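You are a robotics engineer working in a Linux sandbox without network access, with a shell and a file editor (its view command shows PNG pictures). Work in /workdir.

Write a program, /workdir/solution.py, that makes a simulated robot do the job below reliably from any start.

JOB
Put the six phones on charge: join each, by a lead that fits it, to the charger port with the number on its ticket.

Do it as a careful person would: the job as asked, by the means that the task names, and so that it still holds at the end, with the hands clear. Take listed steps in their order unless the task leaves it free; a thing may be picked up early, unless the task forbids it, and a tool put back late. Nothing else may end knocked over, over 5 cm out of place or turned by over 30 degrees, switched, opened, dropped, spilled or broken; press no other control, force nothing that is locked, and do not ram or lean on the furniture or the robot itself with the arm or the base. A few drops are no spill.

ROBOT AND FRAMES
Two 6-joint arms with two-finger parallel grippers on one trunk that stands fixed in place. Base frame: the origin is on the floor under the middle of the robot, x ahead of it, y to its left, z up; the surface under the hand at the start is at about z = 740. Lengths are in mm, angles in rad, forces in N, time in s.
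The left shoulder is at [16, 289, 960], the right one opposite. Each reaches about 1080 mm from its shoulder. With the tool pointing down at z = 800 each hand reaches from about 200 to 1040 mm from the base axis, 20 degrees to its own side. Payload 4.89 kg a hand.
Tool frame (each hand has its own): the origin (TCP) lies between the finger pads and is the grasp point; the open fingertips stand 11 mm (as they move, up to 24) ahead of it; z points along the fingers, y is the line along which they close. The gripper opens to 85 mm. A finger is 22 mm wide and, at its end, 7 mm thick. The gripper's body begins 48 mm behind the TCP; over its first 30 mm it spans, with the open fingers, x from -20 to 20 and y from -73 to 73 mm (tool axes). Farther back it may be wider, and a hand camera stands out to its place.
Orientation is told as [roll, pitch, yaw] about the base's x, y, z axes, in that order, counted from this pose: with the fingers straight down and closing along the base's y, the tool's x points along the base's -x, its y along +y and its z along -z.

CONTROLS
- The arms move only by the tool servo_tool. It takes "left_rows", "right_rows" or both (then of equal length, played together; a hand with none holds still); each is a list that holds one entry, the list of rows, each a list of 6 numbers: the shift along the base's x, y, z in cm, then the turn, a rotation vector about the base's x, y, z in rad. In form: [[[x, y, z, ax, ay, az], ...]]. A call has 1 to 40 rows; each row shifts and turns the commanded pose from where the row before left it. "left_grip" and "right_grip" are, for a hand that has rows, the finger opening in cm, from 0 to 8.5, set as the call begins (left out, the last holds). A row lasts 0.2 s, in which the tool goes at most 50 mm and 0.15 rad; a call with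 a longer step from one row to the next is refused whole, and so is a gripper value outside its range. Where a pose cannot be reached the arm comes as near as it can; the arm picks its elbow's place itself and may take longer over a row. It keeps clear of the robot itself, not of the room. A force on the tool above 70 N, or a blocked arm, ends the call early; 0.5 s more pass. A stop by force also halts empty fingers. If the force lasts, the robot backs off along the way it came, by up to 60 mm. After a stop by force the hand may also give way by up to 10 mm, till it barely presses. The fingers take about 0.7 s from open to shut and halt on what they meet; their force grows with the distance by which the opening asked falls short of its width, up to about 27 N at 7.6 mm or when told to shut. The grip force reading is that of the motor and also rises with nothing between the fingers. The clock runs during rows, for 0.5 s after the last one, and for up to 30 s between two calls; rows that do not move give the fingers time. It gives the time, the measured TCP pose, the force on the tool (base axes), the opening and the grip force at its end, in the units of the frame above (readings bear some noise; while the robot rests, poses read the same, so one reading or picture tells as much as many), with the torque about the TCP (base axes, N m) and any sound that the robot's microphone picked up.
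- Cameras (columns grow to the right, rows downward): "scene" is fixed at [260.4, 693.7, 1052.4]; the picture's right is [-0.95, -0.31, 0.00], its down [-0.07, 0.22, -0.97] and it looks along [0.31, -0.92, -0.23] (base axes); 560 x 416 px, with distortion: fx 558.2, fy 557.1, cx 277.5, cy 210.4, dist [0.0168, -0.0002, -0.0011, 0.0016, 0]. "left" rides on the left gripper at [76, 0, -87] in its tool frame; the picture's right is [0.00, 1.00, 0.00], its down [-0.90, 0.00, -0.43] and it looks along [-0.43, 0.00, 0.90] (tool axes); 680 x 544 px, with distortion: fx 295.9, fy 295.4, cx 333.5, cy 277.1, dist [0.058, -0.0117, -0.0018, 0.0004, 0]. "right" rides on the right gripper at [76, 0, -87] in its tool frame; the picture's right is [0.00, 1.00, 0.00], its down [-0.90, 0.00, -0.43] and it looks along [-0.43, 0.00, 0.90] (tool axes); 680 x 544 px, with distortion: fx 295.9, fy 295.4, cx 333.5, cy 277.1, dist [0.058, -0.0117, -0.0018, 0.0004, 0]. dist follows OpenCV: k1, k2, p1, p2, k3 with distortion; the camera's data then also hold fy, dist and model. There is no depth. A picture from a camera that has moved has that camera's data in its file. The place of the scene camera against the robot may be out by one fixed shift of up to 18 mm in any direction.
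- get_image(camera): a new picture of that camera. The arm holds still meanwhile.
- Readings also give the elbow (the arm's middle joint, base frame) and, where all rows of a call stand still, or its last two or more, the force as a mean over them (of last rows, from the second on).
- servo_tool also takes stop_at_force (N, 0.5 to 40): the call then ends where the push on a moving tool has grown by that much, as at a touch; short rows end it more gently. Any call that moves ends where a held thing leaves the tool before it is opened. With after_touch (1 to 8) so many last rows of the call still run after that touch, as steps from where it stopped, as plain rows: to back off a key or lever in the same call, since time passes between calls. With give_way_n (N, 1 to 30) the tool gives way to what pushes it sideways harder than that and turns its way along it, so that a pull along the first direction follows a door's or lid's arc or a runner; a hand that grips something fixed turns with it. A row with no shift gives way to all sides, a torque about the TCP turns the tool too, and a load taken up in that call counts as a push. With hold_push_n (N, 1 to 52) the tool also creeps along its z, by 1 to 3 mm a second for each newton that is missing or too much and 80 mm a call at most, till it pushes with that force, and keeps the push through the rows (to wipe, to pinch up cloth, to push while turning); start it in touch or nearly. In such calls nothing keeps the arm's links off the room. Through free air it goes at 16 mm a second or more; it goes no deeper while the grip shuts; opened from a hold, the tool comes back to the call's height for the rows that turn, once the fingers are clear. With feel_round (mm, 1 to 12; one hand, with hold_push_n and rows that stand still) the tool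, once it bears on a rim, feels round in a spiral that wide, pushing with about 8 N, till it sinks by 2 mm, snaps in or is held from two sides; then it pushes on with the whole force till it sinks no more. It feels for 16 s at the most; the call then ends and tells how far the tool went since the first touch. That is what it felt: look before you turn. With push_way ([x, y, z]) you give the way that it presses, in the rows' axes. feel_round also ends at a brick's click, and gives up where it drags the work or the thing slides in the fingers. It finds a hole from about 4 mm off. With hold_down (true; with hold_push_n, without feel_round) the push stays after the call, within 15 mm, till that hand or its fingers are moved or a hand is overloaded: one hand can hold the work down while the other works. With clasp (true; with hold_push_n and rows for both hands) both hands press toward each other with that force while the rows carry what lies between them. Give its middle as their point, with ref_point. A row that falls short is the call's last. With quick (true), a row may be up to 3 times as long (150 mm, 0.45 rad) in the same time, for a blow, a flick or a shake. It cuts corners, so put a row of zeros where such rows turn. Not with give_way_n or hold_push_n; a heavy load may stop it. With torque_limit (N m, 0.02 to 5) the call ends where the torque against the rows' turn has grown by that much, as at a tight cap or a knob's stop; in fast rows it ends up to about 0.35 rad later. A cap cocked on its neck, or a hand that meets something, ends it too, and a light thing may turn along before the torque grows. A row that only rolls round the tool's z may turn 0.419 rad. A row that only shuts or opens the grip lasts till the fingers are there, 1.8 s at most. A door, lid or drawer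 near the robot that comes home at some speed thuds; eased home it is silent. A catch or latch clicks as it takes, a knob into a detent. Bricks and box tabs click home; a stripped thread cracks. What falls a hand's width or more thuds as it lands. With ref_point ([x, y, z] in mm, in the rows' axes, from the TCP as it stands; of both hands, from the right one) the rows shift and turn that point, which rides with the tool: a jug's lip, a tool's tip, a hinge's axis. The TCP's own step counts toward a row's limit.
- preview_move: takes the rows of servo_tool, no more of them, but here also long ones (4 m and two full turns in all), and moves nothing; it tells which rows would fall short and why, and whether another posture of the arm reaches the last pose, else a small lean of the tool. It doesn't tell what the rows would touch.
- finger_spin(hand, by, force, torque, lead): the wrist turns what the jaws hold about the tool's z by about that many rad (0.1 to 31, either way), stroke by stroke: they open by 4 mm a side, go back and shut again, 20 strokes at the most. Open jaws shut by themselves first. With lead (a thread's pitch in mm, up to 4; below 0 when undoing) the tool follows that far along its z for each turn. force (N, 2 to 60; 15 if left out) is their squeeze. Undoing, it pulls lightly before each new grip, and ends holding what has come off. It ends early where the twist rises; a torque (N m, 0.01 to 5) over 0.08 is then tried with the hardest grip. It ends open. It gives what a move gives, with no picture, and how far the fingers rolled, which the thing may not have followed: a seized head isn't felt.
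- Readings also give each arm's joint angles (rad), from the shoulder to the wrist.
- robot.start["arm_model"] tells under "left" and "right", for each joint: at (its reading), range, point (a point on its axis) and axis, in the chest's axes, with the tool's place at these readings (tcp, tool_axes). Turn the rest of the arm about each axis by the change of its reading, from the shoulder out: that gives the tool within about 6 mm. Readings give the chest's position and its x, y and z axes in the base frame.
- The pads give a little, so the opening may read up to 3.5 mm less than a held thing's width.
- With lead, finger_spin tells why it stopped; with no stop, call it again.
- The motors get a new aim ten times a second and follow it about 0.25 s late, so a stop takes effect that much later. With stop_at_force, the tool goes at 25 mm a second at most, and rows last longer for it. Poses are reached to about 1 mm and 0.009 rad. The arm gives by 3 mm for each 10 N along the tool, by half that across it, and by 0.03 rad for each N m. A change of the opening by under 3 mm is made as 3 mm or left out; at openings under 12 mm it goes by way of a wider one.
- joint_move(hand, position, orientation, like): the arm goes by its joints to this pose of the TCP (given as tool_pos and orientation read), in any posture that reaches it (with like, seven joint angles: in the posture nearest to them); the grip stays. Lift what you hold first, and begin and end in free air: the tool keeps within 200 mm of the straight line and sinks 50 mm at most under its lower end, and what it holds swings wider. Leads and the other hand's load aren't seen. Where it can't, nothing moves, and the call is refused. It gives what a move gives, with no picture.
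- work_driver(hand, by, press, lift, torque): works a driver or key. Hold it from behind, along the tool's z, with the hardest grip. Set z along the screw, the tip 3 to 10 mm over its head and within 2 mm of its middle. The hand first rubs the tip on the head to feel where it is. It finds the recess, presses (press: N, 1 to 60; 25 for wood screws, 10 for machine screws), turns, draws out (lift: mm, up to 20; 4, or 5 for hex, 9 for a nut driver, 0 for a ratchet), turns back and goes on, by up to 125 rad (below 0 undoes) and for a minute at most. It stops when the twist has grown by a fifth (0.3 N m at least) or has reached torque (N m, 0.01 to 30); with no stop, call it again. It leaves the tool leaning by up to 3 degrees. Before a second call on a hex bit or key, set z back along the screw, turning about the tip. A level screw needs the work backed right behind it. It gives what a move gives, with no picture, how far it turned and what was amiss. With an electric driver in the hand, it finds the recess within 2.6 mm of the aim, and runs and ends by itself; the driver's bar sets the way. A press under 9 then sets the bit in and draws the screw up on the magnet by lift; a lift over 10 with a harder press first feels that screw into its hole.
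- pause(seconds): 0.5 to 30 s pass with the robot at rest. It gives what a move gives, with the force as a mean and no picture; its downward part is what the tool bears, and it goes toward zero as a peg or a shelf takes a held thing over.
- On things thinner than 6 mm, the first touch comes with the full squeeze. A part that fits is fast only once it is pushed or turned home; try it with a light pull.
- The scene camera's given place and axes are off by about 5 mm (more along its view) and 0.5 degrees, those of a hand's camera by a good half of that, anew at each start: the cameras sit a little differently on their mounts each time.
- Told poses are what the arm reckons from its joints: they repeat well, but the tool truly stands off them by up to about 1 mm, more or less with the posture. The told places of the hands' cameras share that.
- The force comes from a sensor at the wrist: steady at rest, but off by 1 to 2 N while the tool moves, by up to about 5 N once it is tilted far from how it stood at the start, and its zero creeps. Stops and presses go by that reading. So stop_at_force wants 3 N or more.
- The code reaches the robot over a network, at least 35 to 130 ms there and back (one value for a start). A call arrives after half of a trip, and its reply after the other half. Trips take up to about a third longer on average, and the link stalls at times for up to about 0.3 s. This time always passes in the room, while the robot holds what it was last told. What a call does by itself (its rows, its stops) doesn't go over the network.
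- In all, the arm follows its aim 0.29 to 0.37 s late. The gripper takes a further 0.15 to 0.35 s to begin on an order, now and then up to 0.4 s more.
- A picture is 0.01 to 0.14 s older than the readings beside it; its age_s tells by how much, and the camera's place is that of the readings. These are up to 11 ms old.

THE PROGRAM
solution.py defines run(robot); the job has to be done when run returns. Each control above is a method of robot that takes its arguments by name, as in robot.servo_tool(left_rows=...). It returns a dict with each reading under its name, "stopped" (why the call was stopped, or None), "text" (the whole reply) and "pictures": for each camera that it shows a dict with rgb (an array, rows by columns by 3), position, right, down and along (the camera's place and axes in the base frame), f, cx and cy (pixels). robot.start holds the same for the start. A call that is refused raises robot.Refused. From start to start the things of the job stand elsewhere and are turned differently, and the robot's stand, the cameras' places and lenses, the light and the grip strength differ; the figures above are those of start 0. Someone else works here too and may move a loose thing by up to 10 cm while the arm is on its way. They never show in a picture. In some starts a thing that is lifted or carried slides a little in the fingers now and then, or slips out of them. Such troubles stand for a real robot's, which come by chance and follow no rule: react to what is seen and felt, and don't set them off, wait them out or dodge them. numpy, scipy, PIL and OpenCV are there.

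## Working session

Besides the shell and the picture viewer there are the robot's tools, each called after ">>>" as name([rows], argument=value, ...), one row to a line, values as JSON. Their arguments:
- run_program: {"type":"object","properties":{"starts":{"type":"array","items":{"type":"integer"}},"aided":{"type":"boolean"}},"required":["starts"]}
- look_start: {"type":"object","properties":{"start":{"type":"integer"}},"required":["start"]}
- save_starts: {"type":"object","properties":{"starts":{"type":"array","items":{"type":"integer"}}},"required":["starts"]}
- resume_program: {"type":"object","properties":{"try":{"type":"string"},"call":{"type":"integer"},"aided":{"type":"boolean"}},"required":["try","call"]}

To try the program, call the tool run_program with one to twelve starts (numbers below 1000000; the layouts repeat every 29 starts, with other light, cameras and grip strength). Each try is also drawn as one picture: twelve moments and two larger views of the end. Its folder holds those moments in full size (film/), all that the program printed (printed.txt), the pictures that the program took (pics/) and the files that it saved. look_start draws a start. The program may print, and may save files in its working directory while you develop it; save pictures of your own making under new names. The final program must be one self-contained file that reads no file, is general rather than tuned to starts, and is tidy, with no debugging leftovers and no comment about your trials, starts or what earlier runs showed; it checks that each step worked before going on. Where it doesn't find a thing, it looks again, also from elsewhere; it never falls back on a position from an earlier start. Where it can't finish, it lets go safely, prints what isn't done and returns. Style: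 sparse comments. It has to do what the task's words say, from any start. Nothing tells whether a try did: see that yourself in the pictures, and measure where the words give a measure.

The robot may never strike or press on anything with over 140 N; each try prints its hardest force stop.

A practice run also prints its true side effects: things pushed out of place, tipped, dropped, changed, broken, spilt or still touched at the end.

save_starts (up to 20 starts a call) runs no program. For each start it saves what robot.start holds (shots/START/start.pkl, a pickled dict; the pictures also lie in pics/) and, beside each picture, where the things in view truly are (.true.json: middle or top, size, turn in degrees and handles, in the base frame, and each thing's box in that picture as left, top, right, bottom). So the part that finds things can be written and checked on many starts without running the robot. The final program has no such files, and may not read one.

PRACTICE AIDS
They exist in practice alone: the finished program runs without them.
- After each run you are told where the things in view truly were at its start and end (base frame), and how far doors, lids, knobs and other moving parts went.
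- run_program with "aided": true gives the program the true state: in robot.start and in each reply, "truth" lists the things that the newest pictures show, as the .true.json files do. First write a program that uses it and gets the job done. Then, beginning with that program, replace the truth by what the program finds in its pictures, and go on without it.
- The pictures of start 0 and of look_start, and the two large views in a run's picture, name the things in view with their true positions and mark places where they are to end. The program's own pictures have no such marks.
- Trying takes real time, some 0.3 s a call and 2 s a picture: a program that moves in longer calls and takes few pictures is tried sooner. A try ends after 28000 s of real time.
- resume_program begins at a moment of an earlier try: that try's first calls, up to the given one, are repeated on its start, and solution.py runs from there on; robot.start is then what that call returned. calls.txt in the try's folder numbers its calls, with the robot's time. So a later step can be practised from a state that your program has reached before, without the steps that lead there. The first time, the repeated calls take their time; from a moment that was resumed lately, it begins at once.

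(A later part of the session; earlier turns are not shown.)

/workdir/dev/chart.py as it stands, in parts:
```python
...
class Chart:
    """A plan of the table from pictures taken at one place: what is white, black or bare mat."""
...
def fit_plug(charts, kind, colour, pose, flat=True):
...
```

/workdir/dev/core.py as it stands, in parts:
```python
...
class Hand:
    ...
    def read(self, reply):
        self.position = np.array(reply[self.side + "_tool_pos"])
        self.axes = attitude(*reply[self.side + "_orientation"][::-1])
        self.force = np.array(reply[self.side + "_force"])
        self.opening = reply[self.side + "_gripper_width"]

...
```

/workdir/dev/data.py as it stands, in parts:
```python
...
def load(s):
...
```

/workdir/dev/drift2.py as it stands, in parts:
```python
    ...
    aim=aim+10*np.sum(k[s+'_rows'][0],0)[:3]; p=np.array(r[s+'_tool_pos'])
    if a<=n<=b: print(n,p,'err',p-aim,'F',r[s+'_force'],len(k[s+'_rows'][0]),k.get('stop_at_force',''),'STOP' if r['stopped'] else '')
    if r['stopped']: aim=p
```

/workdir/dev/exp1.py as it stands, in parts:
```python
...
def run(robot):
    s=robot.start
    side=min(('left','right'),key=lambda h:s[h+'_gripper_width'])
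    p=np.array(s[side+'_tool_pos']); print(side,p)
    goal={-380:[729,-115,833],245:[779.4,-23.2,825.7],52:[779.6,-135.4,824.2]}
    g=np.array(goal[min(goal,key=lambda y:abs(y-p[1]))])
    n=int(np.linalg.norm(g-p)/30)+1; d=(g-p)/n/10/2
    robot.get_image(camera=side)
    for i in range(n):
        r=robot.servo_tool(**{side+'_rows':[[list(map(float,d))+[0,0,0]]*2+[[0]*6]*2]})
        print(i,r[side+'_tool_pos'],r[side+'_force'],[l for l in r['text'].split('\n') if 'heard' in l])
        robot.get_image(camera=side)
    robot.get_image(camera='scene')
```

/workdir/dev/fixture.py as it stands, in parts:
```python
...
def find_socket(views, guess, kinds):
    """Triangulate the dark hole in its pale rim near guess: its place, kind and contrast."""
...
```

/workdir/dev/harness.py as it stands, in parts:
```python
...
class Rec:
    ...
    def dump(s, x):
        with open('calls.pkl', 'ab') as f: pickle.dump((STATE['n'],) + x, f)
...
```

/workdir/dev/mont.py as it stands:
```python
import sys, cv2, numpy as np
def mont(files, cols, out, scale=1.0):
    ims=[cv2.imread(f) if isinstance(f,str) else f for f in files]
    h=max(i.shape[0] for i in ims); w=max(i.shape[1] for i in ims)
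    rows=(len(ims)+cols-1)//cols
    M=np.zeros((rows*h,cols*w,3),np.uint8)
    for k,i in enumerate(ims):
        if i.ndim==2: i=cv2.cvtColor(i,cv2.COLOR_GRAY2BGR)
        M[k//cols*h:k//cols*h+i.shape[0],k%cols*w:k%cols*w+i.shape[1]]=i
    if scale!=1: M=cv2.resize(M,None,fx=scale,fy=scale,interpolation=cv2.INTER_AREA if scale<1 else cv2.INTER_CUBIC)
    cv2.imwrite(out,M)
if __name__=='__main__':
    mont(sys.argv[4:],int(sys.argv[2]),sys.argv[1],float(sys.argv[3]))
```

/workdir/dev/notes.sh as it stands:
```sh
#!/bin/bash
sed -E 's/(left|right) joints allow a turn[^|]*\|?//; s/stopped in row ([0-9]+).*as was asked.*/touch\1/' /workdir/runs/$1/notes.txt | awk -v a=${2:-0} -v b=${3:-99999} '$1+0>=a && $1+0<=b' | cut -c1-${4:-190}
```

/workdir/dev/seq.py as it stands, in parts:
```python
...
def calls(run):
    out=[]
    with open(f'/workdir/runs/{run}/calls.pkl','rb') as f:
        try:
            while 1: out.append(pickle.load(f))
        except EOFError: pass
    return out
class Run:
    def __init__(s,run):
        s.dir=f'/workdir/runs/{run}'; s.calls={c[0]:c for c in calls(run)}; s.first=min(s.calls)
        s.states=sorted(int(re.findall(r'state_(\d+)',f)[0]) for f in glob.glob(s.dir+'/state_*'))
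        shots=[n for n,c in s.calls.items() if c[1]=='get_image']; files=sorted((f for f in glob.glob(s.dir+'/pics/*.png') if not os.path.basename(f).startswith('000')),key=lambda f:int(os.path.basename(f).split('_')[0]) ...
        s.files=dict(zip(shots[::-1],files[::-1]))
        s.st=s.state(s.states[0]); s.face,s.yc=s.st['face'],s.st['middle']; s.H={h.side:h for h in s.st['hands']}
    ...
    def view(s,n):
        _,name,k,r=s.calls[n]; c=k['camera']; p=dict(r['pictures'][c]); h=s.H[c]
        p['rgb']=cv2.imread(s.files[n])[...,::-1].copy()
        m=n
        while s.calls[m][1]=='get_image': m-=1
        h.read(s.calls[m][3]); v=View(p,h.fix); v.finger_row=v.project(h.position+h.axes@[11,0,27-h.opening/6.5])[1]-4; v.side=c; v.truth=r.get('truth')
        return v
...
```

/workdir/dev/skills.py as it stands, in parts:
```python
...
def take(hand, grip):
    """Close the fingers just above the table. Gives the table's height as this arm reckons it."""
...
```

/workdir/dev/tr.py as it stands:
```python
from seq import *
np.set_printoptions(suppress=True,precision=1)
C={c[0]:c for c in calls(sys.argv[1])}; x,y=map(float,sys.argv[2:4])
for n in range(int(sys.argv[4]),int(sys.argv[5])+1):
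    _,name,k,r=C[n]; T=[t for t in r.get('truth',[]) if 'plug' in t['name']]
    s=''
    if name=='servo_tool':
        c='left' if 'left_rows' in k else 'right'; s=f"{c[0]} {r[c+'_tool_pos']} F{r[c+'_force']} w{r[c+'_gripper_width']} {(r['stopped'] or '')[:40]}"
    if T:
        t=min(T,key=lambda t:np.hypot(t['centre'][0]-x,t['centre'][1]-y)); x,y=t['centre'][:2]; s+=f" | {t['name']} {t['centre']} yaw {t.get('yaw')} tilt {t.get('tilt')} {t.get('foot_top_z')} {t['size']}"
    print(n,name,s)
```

View /workdir/out/m1.png

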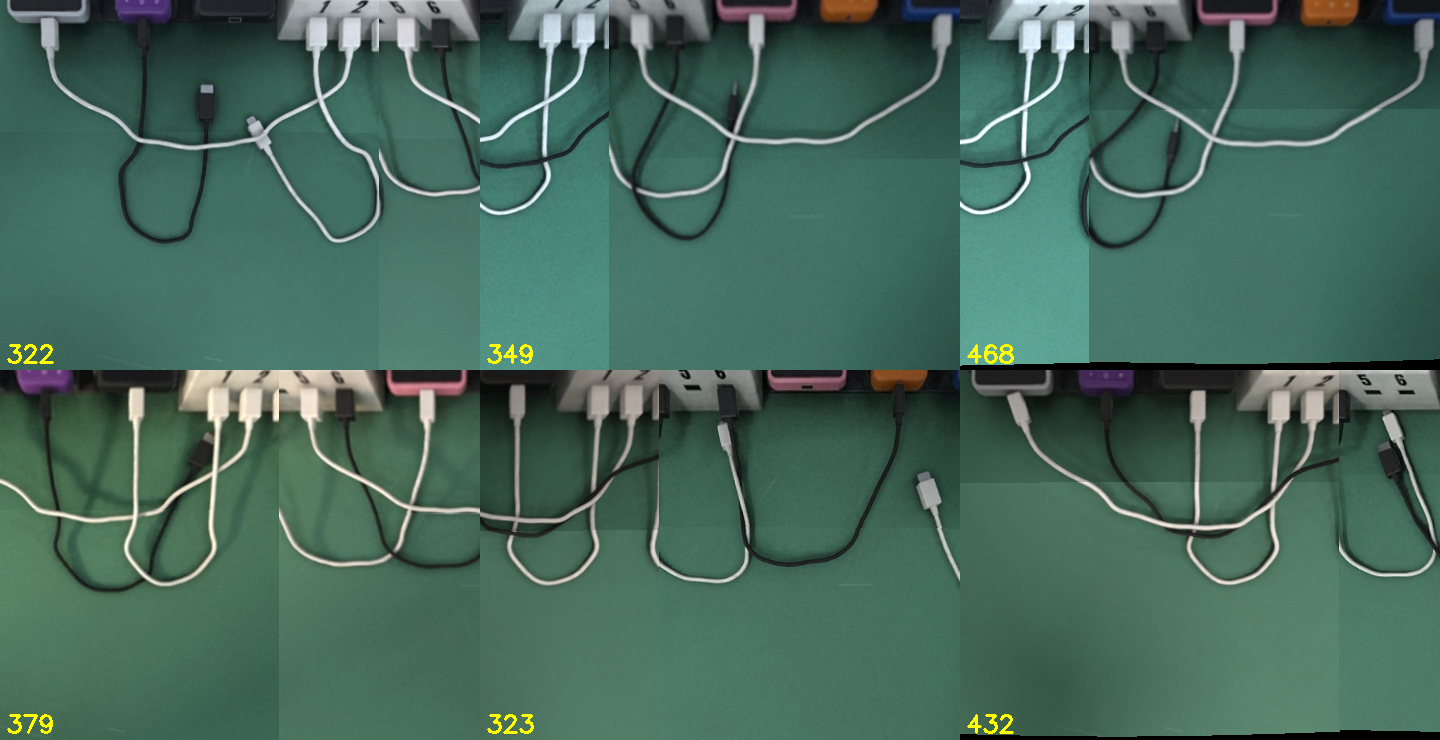

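```bash
cd /workdir/dev; cat > ins.py <<'EOF'
"""insertions of runs: pushes needed, true plug pose at the in-hand picture against the hand and the final seat"""
from seq import *
np.set_printoptions(suppress=True,precision=1,linewidth=200)
tot=[0,0]
for run in sys.argv[1:]:
    C={c[0]:c for c in calls(run)}; L=open(f'/workdir/runs/{run}/notes.txt').read().split('\n'); close=take=None
    for l in L:
        w=l.split()
        if len(w)<2: continue
        if w[1]=='close': close=l
        if w[1]=='plug_in' and w[2]=='<-': sock=l[l.index('['):]
        if w[1]=='take' and 'width' in l: take=(int(w[0]),w[2],float(w[-1]))
        if w[1]=='insert':
            n=int(w[0]); pushes=[m for m in range(take[0],n+1) if C[m][2].get('stop_at_force',0)>15]
            tot[0]+=1; tot[1]+=len(pushes)==1
            if len(pushes)>1 or 'home' not in l:
                shot=[m for m in range(take[0],n) if C[m][1]=='get_image'][0]; r=C[shot-1][3]; p=np.array(r[take[1]+'_tool_pos'])
                T=[t for t in C[shot][3].get('truth',[]) if 'plug' in t['name'] and t['centre'][2]>755 and abs(t['centre'][1]-p[1])<12]
                print(run[4:],shot,len(pushes),w[-1],'w',take[2],p,sock[:42],re.search(r'<.*>',close)[0],close[close.index('TRUE'):].split(']')[-1],'|',[(t['centre'],t['yaw']+90,90-t['tilt']) for t in T])
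print(tot)
EOF
python ins.py $(cd ../runs; ls -d 017_*)
```

```text
start0 134 3 home w 8.7 [637.1 111.2 793.8] [round l[678.4 110.5 771.9]] <b.round 667.1,120.7 -1d up1.6 t5 s0.54>  -2d t0 | [([648.0, 111.0, 770.0], 0.0, 5)]
start0 189 2 home w 12.7 [ 645.9 -434.9  795. ] [flat r[ 679.1 -434.5  772.8]] <w.flat 631.9,-422.9 -13d up1.3 t0 s0.76>  -22d t0 | []
start0 292 2 home w 12.4 [ 645.7 -266.9  794.6] [flat r[ 678.4 -267.2  773. ]] <w.flat 567.2,-179.2 -35d up1.5 t1 s0.81>  -35d t0 | [([651.0, -267.0, 770.0], 0.0, 2)]
start0 319 2 home w 16.1 [ 641.8 -164.1  793.4] [wide l[ 679.1 -164.8  771.8] r[ 678.7 -16 <w.wide 644.0,-373.7 -5d up1.5 t1 s0.77>  0d t0 | []
start0 620 3 home w 9.3 [ 639.2 -349.2  794.3] [round r[ 678.7 -349.2  772.9]] <b.round 497.0,-247.5 -59d up1.9 t3 s0.64>  -59d t0 | [([648.0, -350.0, 770.0], -1.0, 4)]
start12 182 2 home w 12.9 [ 795.  -435.   797.3] [flat r[ 828.8 -434.8  772.2]] <w.flat 736.4,-466.7 24d up1.1 t0 s0.89>  -28d t0 | []
start12 235 3 home w 9.0 [ 783.3 -349.2  794.1] [round r[ 829.  -349.7  772. ]] <b.round 811.1,-302.7 -28d up1.6 t3 s0.60>  -28d t0 | [([798.0, -350.0, 770.0], 0.0, 4)]
start2 151 4 home w 12.8 [ 744.8 -434.7  796.8] [flat r[ 778.4 -435.3  771.8]] <w.flat 718.4,-433.6 32d s0.92>  -29d t0 | []
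start2 202 3 home w 8.8 [ 736.8 -350.1  792.5] [round r[ 778.4 -350.3  771.8]] <b.round 724.6,-266.0 -30d up1.6 t-3 s0.69>  -29d t0 | [([749.0, -350.0, 770.0], 0.0, -2)]
start4 331 6 home w 16.0 [ 743.  -115.   802.8] [wide l[ 778.  -115.3  772.5] r[ 777.7 -11 <w.wide 741.7,-379.6 -1d s0.66>  0d t0 | []
start4 770 5 partly w 16.0 [ 738.8 -144.4  795.1] [wide r[ 777.8 -144.8  771.7]] <b.wide 710.8,-176.0 28d s0.32>  28d t0 | [([749.0, -144.0, 772.0], 0.0, 0)]
start6 232 3 home w 12.8 [ 794.4 -385.   796.1] [flat r[ 827.6 -384.9  771.2]] <w.flat 721.9,-407.1 8d s0.86>  0d t0 | []
start9 132 3 home w 9.2 [ 635.9 -299.2  792.8] [round r[ 678.3 -299.8  772.5]] <b.round 536.0,-258.2 -41d up2.3 t-3 s0.62>  -41d t0 | [([648.0, -299.0, 770.0], 0.0, -3)]
start9 212 2 home w 16.0 [642.6 -24.2 793.6] [wide l[678.4 -23.6 771.9] r[677.7 -24.8 7 <w.wide 500.1,209.7 -23d up1.1 t1 s0.82>  -23d t0 | [([650.0, -25.0, 771.0], 0.0, 1)]
start9 240 3 home w 9.2 [638.4 161.3 793.1] [round l[677.5 161.4 772.3]] <b.round 652.7,181.5 -23d up1.5 t3 s0.62>  -23d t0 | [([649.0, 160.0, 770.0], 0.0, 3)]
start9 518 7 None w 12.2 [637.2 255.2 794.5] [flat l[670.8 255.4 769.8]] <w.flat 599.3,232.8 46d up0.5 t1 s0.88>  45d t0 | [([645.0, 254.0, 771.0], 0.0, 1)]
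start9 674 5 partly w 12.2 [612.9 246.  796.3] [flat l[647.  246.1 772.1]] <w.flat 539.6,208.0 35d s0.82>  35d t0 | [([620.0, 245.0, 773.0], 1.0, 0)]
[148, 131]
```

```bash
cd /workdir/dev; cat > cl.py <<'EOF'
"""re-fit all close looks of runs: lying against free fit against truth"""
from seq import *
np.set_printoptions(suppress=True,precision=1,linewidth=200)
out=[]
for run in sys.argv[1:]:
    R=Run(run)
    for l in open(R.dir+'/notes.txt'):
        w=l.split()
        if len(w)>2 and w[1]=='close':
            n=int(w[0]); m=re.search(r'<(\w)\.(\w+) (\S+),(\S+) (\S+)d',l); col={'w':'white','b':'black'}[m[1]]; kind=m[2]; x,y,h=float(m[3]),float(m[4]),np.radians(float(m[5]))
            V=[R.view(k) for k in (n,n-2,n-4)]
            T=[t for t in V[0].truth if 'plug' in t['name'] and np.hypot(t['centre'][0]-x,t['centre'][1]-y)<8]
            if not T: continue
            t=T[0]; charts=[Chart([v],x-60,x+60,y-60,y+60,0.5) for v in V]
            p0=fit_plug(charts[:1],kind,col,np.array([x,y,h,0,0])); f=fit_plug(charts,kind,col,p0.pose,flat=False); ly=fit_plug(charts,kind,col,f.pose*[1,1,1,0,0])
            out.append((run,n,kind,col,V[0].side,f.pose,f.score,ly.pose,ly.score,t['centre'],t['yaw']+90,t['tilt']-90))
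pickle.dump(out,open('/workdir/out/cl.pkl','wb'))
EOF
time python cl.py $(cd ../runs; ls -d 017_*); python - <<'EOF'
import pickle,numpy as np
O=pickle.load(open('/workdir/out/cl.pkl','rb'))
for key in (('flat','white'),('wide','white'),('wide','black'),('round','black')):
    A=[o for o in O if o[2:4]==key]; L=[o for o in A if abs(o[11])<=1 and o[9][2]<745.5]
    g=np.array([[o[6]-o[8],o[5][3],np.degrees(o[5][4])] for o in L])
    print(key,len(L),'gain pct',np.round(np.percentile(g[:,0],[50,90,100]),2),'rise',np.round(np.percentile(g[:,1],[0,50,100]),1),'tilt',np.round(np.percentile(g[:,2],[0,10,50,90,100]),1))
    for o in A:
        if not(abs(o[11])<=1 and o[9][2]<745.5): print('    ',o[0][4:],o[1],'gain %.2f rise %.1f tilt %.0f'%(o[6]-o[8],o[5][3],np.degrees(o[5][4])),'true',o[9][2],o[11])
EOF
```

```text
('flat', 'white') 51 gain pct [0.03 0.11 0.24] rise [-1.4  0.4  1.5] tilt [-0.7  0.5  0.7  1.4  2.5]
     start0 450 gain 0.38 rise 3.2 tilt -8 true 746.0 -9
     start0 569 gain 0.44 rise 2.8 tilt -8 true 746.0 -9
     start0 586 gain 0.45 rise 3.0 tilt -8 true 746.0 -9
     start4 535 gain 0.26 rise 1.0 tilt -5 true 746.0 -6
     start4 572 gain 0.23 rise 1.1 tilt -4 true 745.0 -5
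     start4 595 gain 0.33 rise 2.1 tilt -7 true 746.0 -8
     start6 124 gain 0.17 rise 1.1 tilt -2 true 745.0 -3
     start9 311 gain 0.94 rise 21.9 tilt -9 true 766.0 -9
     start9 329 gain 0.30 rise 3.2 tilt -14 true 747.0 -14
     start9 438 gain 0.92 rise 27.3 tilt 4 true 771.0 3
('wide', 'white') 35 gain pct [0.02 0.08 0.22] rise [-1.   0.2  1.3] tilt [-0.7  0.1  1.   1.3  2.9]
     start13 75 gain 0.12 rise 0.9 tilt -3 true 745.0 -4
     start3 480 gain 0.44 rise 4.5 tilt -17 true 748.0 -18
     start8 75 gain 0.12 rise 0.7 tilt -3 true 745.0 -3
('wide', 'black') 32 gain pct [0.02 0.05 0.13] rise [-1.2  0.1  1.1] tilt [-1.1  0.   1.1  3.1  5.5]
     start4 634 gain 0.66 rise 26.9 tilt 6 true 771.0 3
     start4 665 gain 0.45 rise 25.5 tilt 10 true 770.0 7
     start5 172 gain 0.03 rise -0.4 tilt -4 true 745.0 -3
     start9 615 gain 0.16 rise 1.3 tilt -7 true 746.0 -5
('round', 'black') 30 gain pct [0.04 0.1  0.2 ] rise [-0.6  1.2  3. ] tilt [-6.9 -3.3  0.7  3.   5.5]
real	1m21.384s
user	1m4.943s
sys	0m3.777s
```

```bash
cd /workdir/dev; ./notes.sh 017_start9 340 800 150 | grep -v '   \. .*touch' | grep -v '      link' | grep -v survey | grep -v 'plug_in UNABLE' | grep -v 'press.*True' | grep -v spare | sed 's/plug_in <-  lead//' | cut -c1-140 | head -70
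```

```text
340 shift -> <w.flat 620.1,-116.5 5d s1.00>
352 measure -> ([flat l[670.8 255.4 769.8]])
352 press [flat l[670.8 255.4 769.8]] None False
406 measure -> ([wide r[ 678.3 -144.8  772.4]])
406 press [wide r[ 678.3 -144.8  772.4]] None False
418 (<w.flat 677.4,258.2 22d s0.54><w.wide 683.2,-34.7 0d s1.00 IN> m9) 0 [flat l[670.8 255.4 769.8]]
424 close_look UNABLE the plug is not where it was
432 (<w.flat 675.6,251.2 21d s0.63><w.wide 681.1,-41.6 0d s1.00 IN> m12) 0 [flat l[670.8 255.4 769.8]]
438 close <w.flat 662.9,240.9 18d up27.1 t3 s0.71> TRUE small [663.0, 239.0, 771.0] 18d t-3
444 take left grip([623.2 219. ] 53d w5 p0) -> table 740.4 width 2.4
446    . l [573.4 208.9 771.4] F [ 0.8 -0.3  0.9] w 2.4  heard: pop
449 shift -> <w.flat 616.6,221.9 6d s1.00>
503 (<w.flat 600.5,232.4 46d s0.80><w.wide 687.3,-38.0 0d s1.00 IN> m19) 0 [flat l[670.8 255.4 769.8]]
509 close <w.flat 599.3,232.8 46d up0.5 t1 s0.88> TRUE small [600.0, 231.0, 744.0] 45d t0
514 take left grip([599.3 232.8] 46d w12 p-0.35) -> table 739.97 width 12.2
519    . l [660.2 255.  797.7] F [-12.7  -1.3   9. ] w 12.2 
523    . l [660.4 255.1 798.8] F [-7.  -0.8  6.9] w 12.2 
527    . l [657.6 255.4 795. ] F [-13.8  -1.2   8.5] w 12.2 
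531    . l [659.  256.8 796.2] F [-5.8 -0.3  3.6] w 12.2 
534    . l [658.5 252.8 795.5] F [-5.8 -0.6  4.9] w 12.2 
537    . l [657.5 254.9 799.5] F [-4.5 -0.9  6.5] w 12.2 
540    . l [653.7 254.8 792.1] F [-13.2   0.3   8.9] w 12.2 
542 insert -> None
555 measure -> ([flat l[647.  246.1 772.1]])
561 (<w.flat 658.7,-122.7 20d s0.93><w.wide 680.6,-71.3 0d s1.00 IN> m16) 0 [flat r[ 677.9 -217.6  772.6]]
567 close <w.flat 659.0,-122.6 21d up0.5 t-1 s0.77> TRUE small [657.0, -123.0, 744.0] 22d t1
573 take right grip([ 521.5 -156.7] -44d w5 p0) -> table 740.7 width 2.7
578 shift -> <w.flat 629.0,-82.6 21d s1.00>
584 (<w.flat 633.3,-137.2 1d s0.86><w.wide 684.9,-77.3 0d s1.00 IN> m18) 0 [flat r[ 677.9 -217.6  772.6]]
590 close <w.flat 633.5,-137.7 2d up1.1 t1 s0.84> TRUE small [632.0, -138.0, 744.0] 2d t0
595 take right grip([ 633.5 -137.7] 2d w12 p-0.35) -> table 740.47 width 12.2
600    . r [ 658.  -217.7  795.5] F [-15.8  -0.5   4. ] w 12.2  heard: snap
601 insert -> home
609 (<b.round 685.5,-302.0 0d s1.00 IN><b.wide 573.6,-115.2 68d s0.65> m40) 1 [wide r[ 678.3 -144.8  772.4]]
615 close <b.wide 573.7,-113.5 67d up1.5 t-5 s0.58> TRUE wide  [573.0, -115.0, 746.0] 67d t5
620 take right grip([ 573.7 -113.5] 67d w16 p-0.35) -> table 740.27 width 16.0
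625    . r [ 657.  -144.4  793.3] F [-16.3  -0.5   6.6] w 16.0  heard: snap
626 insert -> home
634 (<w.flat 679.8,-401.4 0d s1.00 IN><w.wide 593.1,-337.6 19d s1.02> m40) 1 [wide l[ 678.1 -113.6  772.1] r[ 677.6 -114.8  772.7]]
640 close <w.wide 593.4,-337.2 19d s0.83> TRUE round [668.0, -300.0, 772.0] 0d t-1
645 take right grip([ 593.4 -337.2] 19d w16 p-0.35) -> table 740.07 width 16.0
650    . r [ 657.8 -114.9  795. ] F [-16.   -0.3   3.8] w 16.0  heard: snap
651 insert -> home
659 (<w.flat 540.3,207.1 34d s1.03><w.wide 684.1,-38.4 0d s1.00 IN> m40) 0 [flat l[647.  246.1 772.1]]
665 close <w.flat 539.6,208.0 35d s0.82> TRUE small [539.0, 206.0, 744.0] 35d t0
670 take left grip([539.6 208. ] 35d w12 p-0.35) -> table 739.97 width 12.2
675    . l [657.5 246.  795.7] F [-11.9  -0.2   1. ] w 12.2  heard: snap
676    . l [657.8 246.  795.8] F [-18.2   0.2   3.3] w 12.2 
680    . l [658.  246.3 796.3] F [-17.7   0.4  -1.3] w 12.2 
683    . l [658.  246.5 797. ] F [-18.   -0.2  -1.1] w 12.2 
684    . l [660.2 246.5 797.2] F [-21.4   0.9   0.3] w 12.2 
685 insert -> partly
693 press [flat l[678.  246.1 772. ]] white False
705 press [flat l[678.  246.1 772. ]] white False
717 press [flat l[678.  246.1 772. ]] white False
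729 press [flat l[678.  246.1 772. ]] white False
741 press [flat l[678.  246.1 772. ]] white False
753 press [flat l[678.  246.1 772. ]] white False
765 press [flat l[678.  246.1 772. ]] white False
777 press [flat l[678.  246.1 772. ]] white False
789 press [flat l[678.  246.1 772. ]] white False
```

```bash
cd /workdir/dev; python tr.py 017_start9 662 246 176 440 | awk -F'|' '{split($1,a," "); k=$2; if (k!=p) print a[1],a[2],a[3],a[4],a[5],a[6],$2; p=k}' | cut -c1-150 | head -40; python tr.py 017_start9 662 246 341 346 | cut -c1-100
```

```text
176 get_image      round pin plug [656.0, 180.0, 744.0] yaw -113.0 tilt 90 [740.0, 749.0] [9.0, 9.0, 49.0]
236 servo_tool l [645.3, 184.5, 767.2]  round pin plug [656.0, 179.0, 745.0] yaw -112.0 tilt 90 [740.0, 749.0] [9.0, 9.0, 49.0]
237 servo_tool l [618.1, 196.1, 821.7]  round pin plug [629.0, 191.0, 799.0] yaw -112.0 tilt 90 [794.0, 803.0] [9.0, 9.0, 49.0]
238 servo_tool l [624.2, 161.1, 822.9]  round pin plug [634.0, 160.0, 800.0] yaw -90.0 tilt 87 [794.0, 805.0] [9.0, 9.0, 49.0]
239 servo_tool l [638.4, 161.3, 793.1]  round pin plug [649.0, 160.0, 770.0] yaw -90.0 tilt 87 [764.0, 775.0] [9.0, 9.0, 49.0]
241 servo_tool l [644.0, 161.1, 793.3]  round pin plug [654.0, 160.0, 770.0] yaw -90.0 tilt 87 [764.0, 776.0] [9.0, 9.0, 49.0]
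242 servo_tool l [641.0, 161.3, 794.2]  round pin plug [651.0, 161.0, 771.0] yaw -90.0 tilt 87 [765.0, 776.0] [9.0, 9.0, 49.0]
243 servo_tool l [641.0, 161.5, 796.0]  round pin plug [651.0, 161.0, 773.0] yaw -90.0 tilt 87 [767.0, 778.0] [9.0, 9.0, 49.0]
244 servo_tool l [652.9, 161.0, 796.4]  round pin plug [663.0, 160.0, 773.0] yaw -90.0 tilt 87 [767.0, 779.0] [9.0, 9.0, 49.0]
245 servo_tool l [640.8, 162.0, 796.1]  round pin plug [651.0, 161.0, 773.0] yaw -90.0 tilt 88 [767.0, 778.0] [9.0, 9.0, 49.0]
246 servo_tool l [640.1, 161.6, 793.9]  round pin plug [651.0, 161.0, 771.0] yaw -90.0 tilt 88 [766.0, 776.0] [9.0, 9.0, 49.0]
247 servo_tool l [657.2, 161.6, 792.5]  round pin plug [668.0, 161.0, 770.0] yaw -90.0 tilt 93 [765.0, 776.0] [9.0, 9.0, 49.0]
248 servo_tool l [658.3, 162.1, 791.5]  round pin plug [668.0, 161.0, 772.0] yaw -91.0 tilt 90 [767.0, 777.0] [9.0, 9.0, 49.0]
263 servo_tool l [622.5, 136.6, 772.3]  round pin plug [668.0, 161.0, 772.0] yaw -91.0 tilt 91 [767.0, 777.0] [9.0, 9.0, 49.0]
265 servo_tool l [624.0, 136.2, 767.0]  round pin plug [667.0, 161.0, 772.0] yaw -91.0 tilt 91 [767.0, 777.0] [9.0, 9.0, 49.0]
361 servo_tool l [652.4, 161.4, 795.4]  round pin plug [667.0, 161.0, 772.0] yaw -90.0 tilt 91 [767.0, 777.0] [9.0, 9.0, 49.0]
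362 servo_tool l [654.8, 161.3, 795.0]  round pin plug [668.0, 160.0, 772.0] yaw -90.0 tilt 91 [767.0, 777.0] [9.0, 9.0, 49.0]
363 servo_tool l [655.1, 161.5, 795.6]  round pin plug [668.0, 160.0, 772.0] yaw -90.0 tilt 90 [767.0, 777.0] [9.0, 9.0, 49.0]
341 servo_tool l [621.7, 246.8, 879.0] F[0.6, -0.5, 0.8] w20.7  | small flat plug [663.0, 240.0, 772
342 servo_tool l [652.5, 246.8, 795.8] F[-1.7, -0.5, 2.8] w21.1  | small flat plug [663.0, 240.0, 76
343 servo_tool l [652.5, 246.6, 795.7] F[1.0, -0.5, 2.1] w0.0  | small flat plug [663.0, 241.0, 768.
344 servo_tool l [652.3, 246.7, 796.1] F[-0.4, -0.2, 1.7] w12.9  | small flat plug [663.0, 240.0, 76
345 servo_tool l [626.4, 247.3, 865.6] F[0.6, -0.8, 0.2] w12.9  | small flat plug [662.0, 239.0, 771
346 servo_tool l [661.3, 293.0, 816.3] F[-0.1, -0.8, 0.5] w85.3  | small flat plug [662.0, 239.0, 77
```

```bash
cd /workdir/dev; python - <<'EOF'
from seq import *
C=calls('017_start9'); last=None
for n,name,k,r in C:
    if 195<n<345:
        T=[t for t in r.get('truth',[]) if 'small' in t['name'] and abs(t['centre'][1]-243)<15 and t['centre'][2]>760 and t['centre'][0]>640]
        if T:
            key=(T[0]['centre'],T[0]['yaw'],T[0]['tilt'])
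            if key!=last:
                c='left' if 'left_rows' in k else 'right'
                print(n,name,c,r.get(c+'_tool_pos'),key)
            last=key
EOF
./notes.sh 017_start9 190 325 150 | grep -v '   \. .*touch' | grep -v '      link' | grep -v survey | grep -E 'take|insert' | cut -c1-100
```

```text
196 get_image right None ([664.0, 245.0, 772.0], -90.0, 90)
210 servo_tool left [628.7, -23.9, 824.1] ([663.0, 241.0, 772.0], -79.0, 90)
237 servo_tool left [618.1, 196.1, 821.7] ([663.0, 241.0, 773.0], -79.0, 88)
241 servo_tool left [644.0, 161.1, 793.3] ([663.0, 241.0, 772.0], -79.0, 89)
268 servo_tool left [628.5, -83.3, 824.8] ([663.0, 240.0, 772.0], -75.0, 90)
342 servo_tool left [652.5, 246.8, 795.8] ([663.0, 240.0, 769.0], -76.0, 100)
343 servo_tool left [652.5, 246.6, 795.7] ([663.0, 241.0, 768.0], -79.0, 101)
344 servo_tool left [652.3, 246.7, 796.1] ([663.0, 240.0, 769.0], -75.0, 100)
208 take left grip([500.1 209.7] -23d w16 p-0.35) -> table 739.77 width 16.0
217 insert -> home
236 take left grip([652.7 181.5] -23d w9 p-0.35) -> table 740.07 width 9.2
247 insert -> home
266 take left grip([631.7 133.2] -18d w16 p-0.35) -> table 740.07 width 16.0
272 insert -> home
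291 take right grip([ 587.6 -402.2] 10d w12 p-0.35) -> table 740.25 width 12.9
297 insert -> home
315 take UNABLE something is in the way of the fingers
```

```bash
cd /workdir/dev; python - <<'EOF'
from seq import *
np.set_printoptions(suppress=True,precision=1)
for run in ('017_start9','017_start4','017_start6','017_start0','017_start3'):
    R=Run(run); S=[s for l in R.st['links'] for s in l.sockets]
    ms=[int(l.split()[0]) for l in open(R.dir+'/notes.txt') if ' measure ->' in l]
    for m in ms:
        ns=[]; k=m-1
        while R.calls[k][1]=='get_image': ns.append(k); k-=2
        if m<=24: ns=[k for k in ns if k>=9]
        elif m<=40: ns=[k for k in ns if k>=24]
        V=[R.view(k) for k in ns]; V=[v for v in V if v.origin[2]<860 and v.side==V[0].side]
        lo,hi=min(v.origin[1] for v in V)+35,max(v.origin[1] for v in V)-35
        out=[]
        for s in S:
            if lo<s.y<hi:
                p,kind,c=find_socket(V,np.array([R.face,s.y,772]),s.kinds); out.append(f"{kind[0]}{c:.2f}"+(f"{p-[R.face,s.y,772]}" if m>40 else ''))
        print(run[4:],m,V[0].side[0],' '.join(out))
EOF
```

```text
start9 23 l f0.89 w1.05 r0.67 w1.00 f0.68 w0.97 w0.95 w1.00
start9 38 r w1.39 w1.39 f1.11 w1.42 r1.07 w1.38 w1.41
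start9 352 l f0.49[-7.1  9.1 -2.2]
start9 406 r w1.34[ 0.3 -0.1  0.4]
start9 555 l 
start4 23 l f0.96 w0.94 r0.68 w0.92 f0.72 w1.02 w0.90 w1.02
start4 38 r w0.84 w0.80 f0.73 w0.78 r0.57 w0.87 w0.87
start4 416 r w0.25[-23.9  -4.2   6.2]
start4 428 r 
start4 505 r f0.72[-3.2 -0.2 -0.3]
start4 724 l w0.29[ 0.1 -0.2  5.1]
start4 731 r w0.23[-0.9 -0.2  4.6]
start6 23 l f1.20 w1.15 r0.97 w1.11 f1.21 w1.13 w1.11 w1.23
start6 38 r w0.95 w0.92 f0.93 w0.93 r0.75 w0.97 w0.94
start6 351 l f1.25[-1.5  0.3  0.8]
start6 363 l w0.25[-3.4 -1.1  8. ]
start6 370 r w0.18[-8.2 -3.1  8.2]
start6 406 l w0.02[5.6 1.7 4.7]
start6 413 r w0.18[ 5.6 -1.   8.2]
start0 23 l f0.91 w1.13 r0.79 w1.12 f0.81 w1.10 w1.00 w1.16
start0 38 r w0.74 w0.75 f0.55 w0.75 r0.41 w0.74 f0.37 w0.76
start0 414 r f0.59[-1.8  0.2  0.7]
start0 533 r f0.60[-1.   0.6  1.1]
start3 23 l f0.73 w0.89 r0.48 w0.84 f0.55 w0.89 w0.89 w0.81
start3 38 r w0.82 w0.80 f0.72 w0.77 r0.52 w0.79 w0.77
start3 432 l w0.79[ 0.7 -0.2 -0. ]
```

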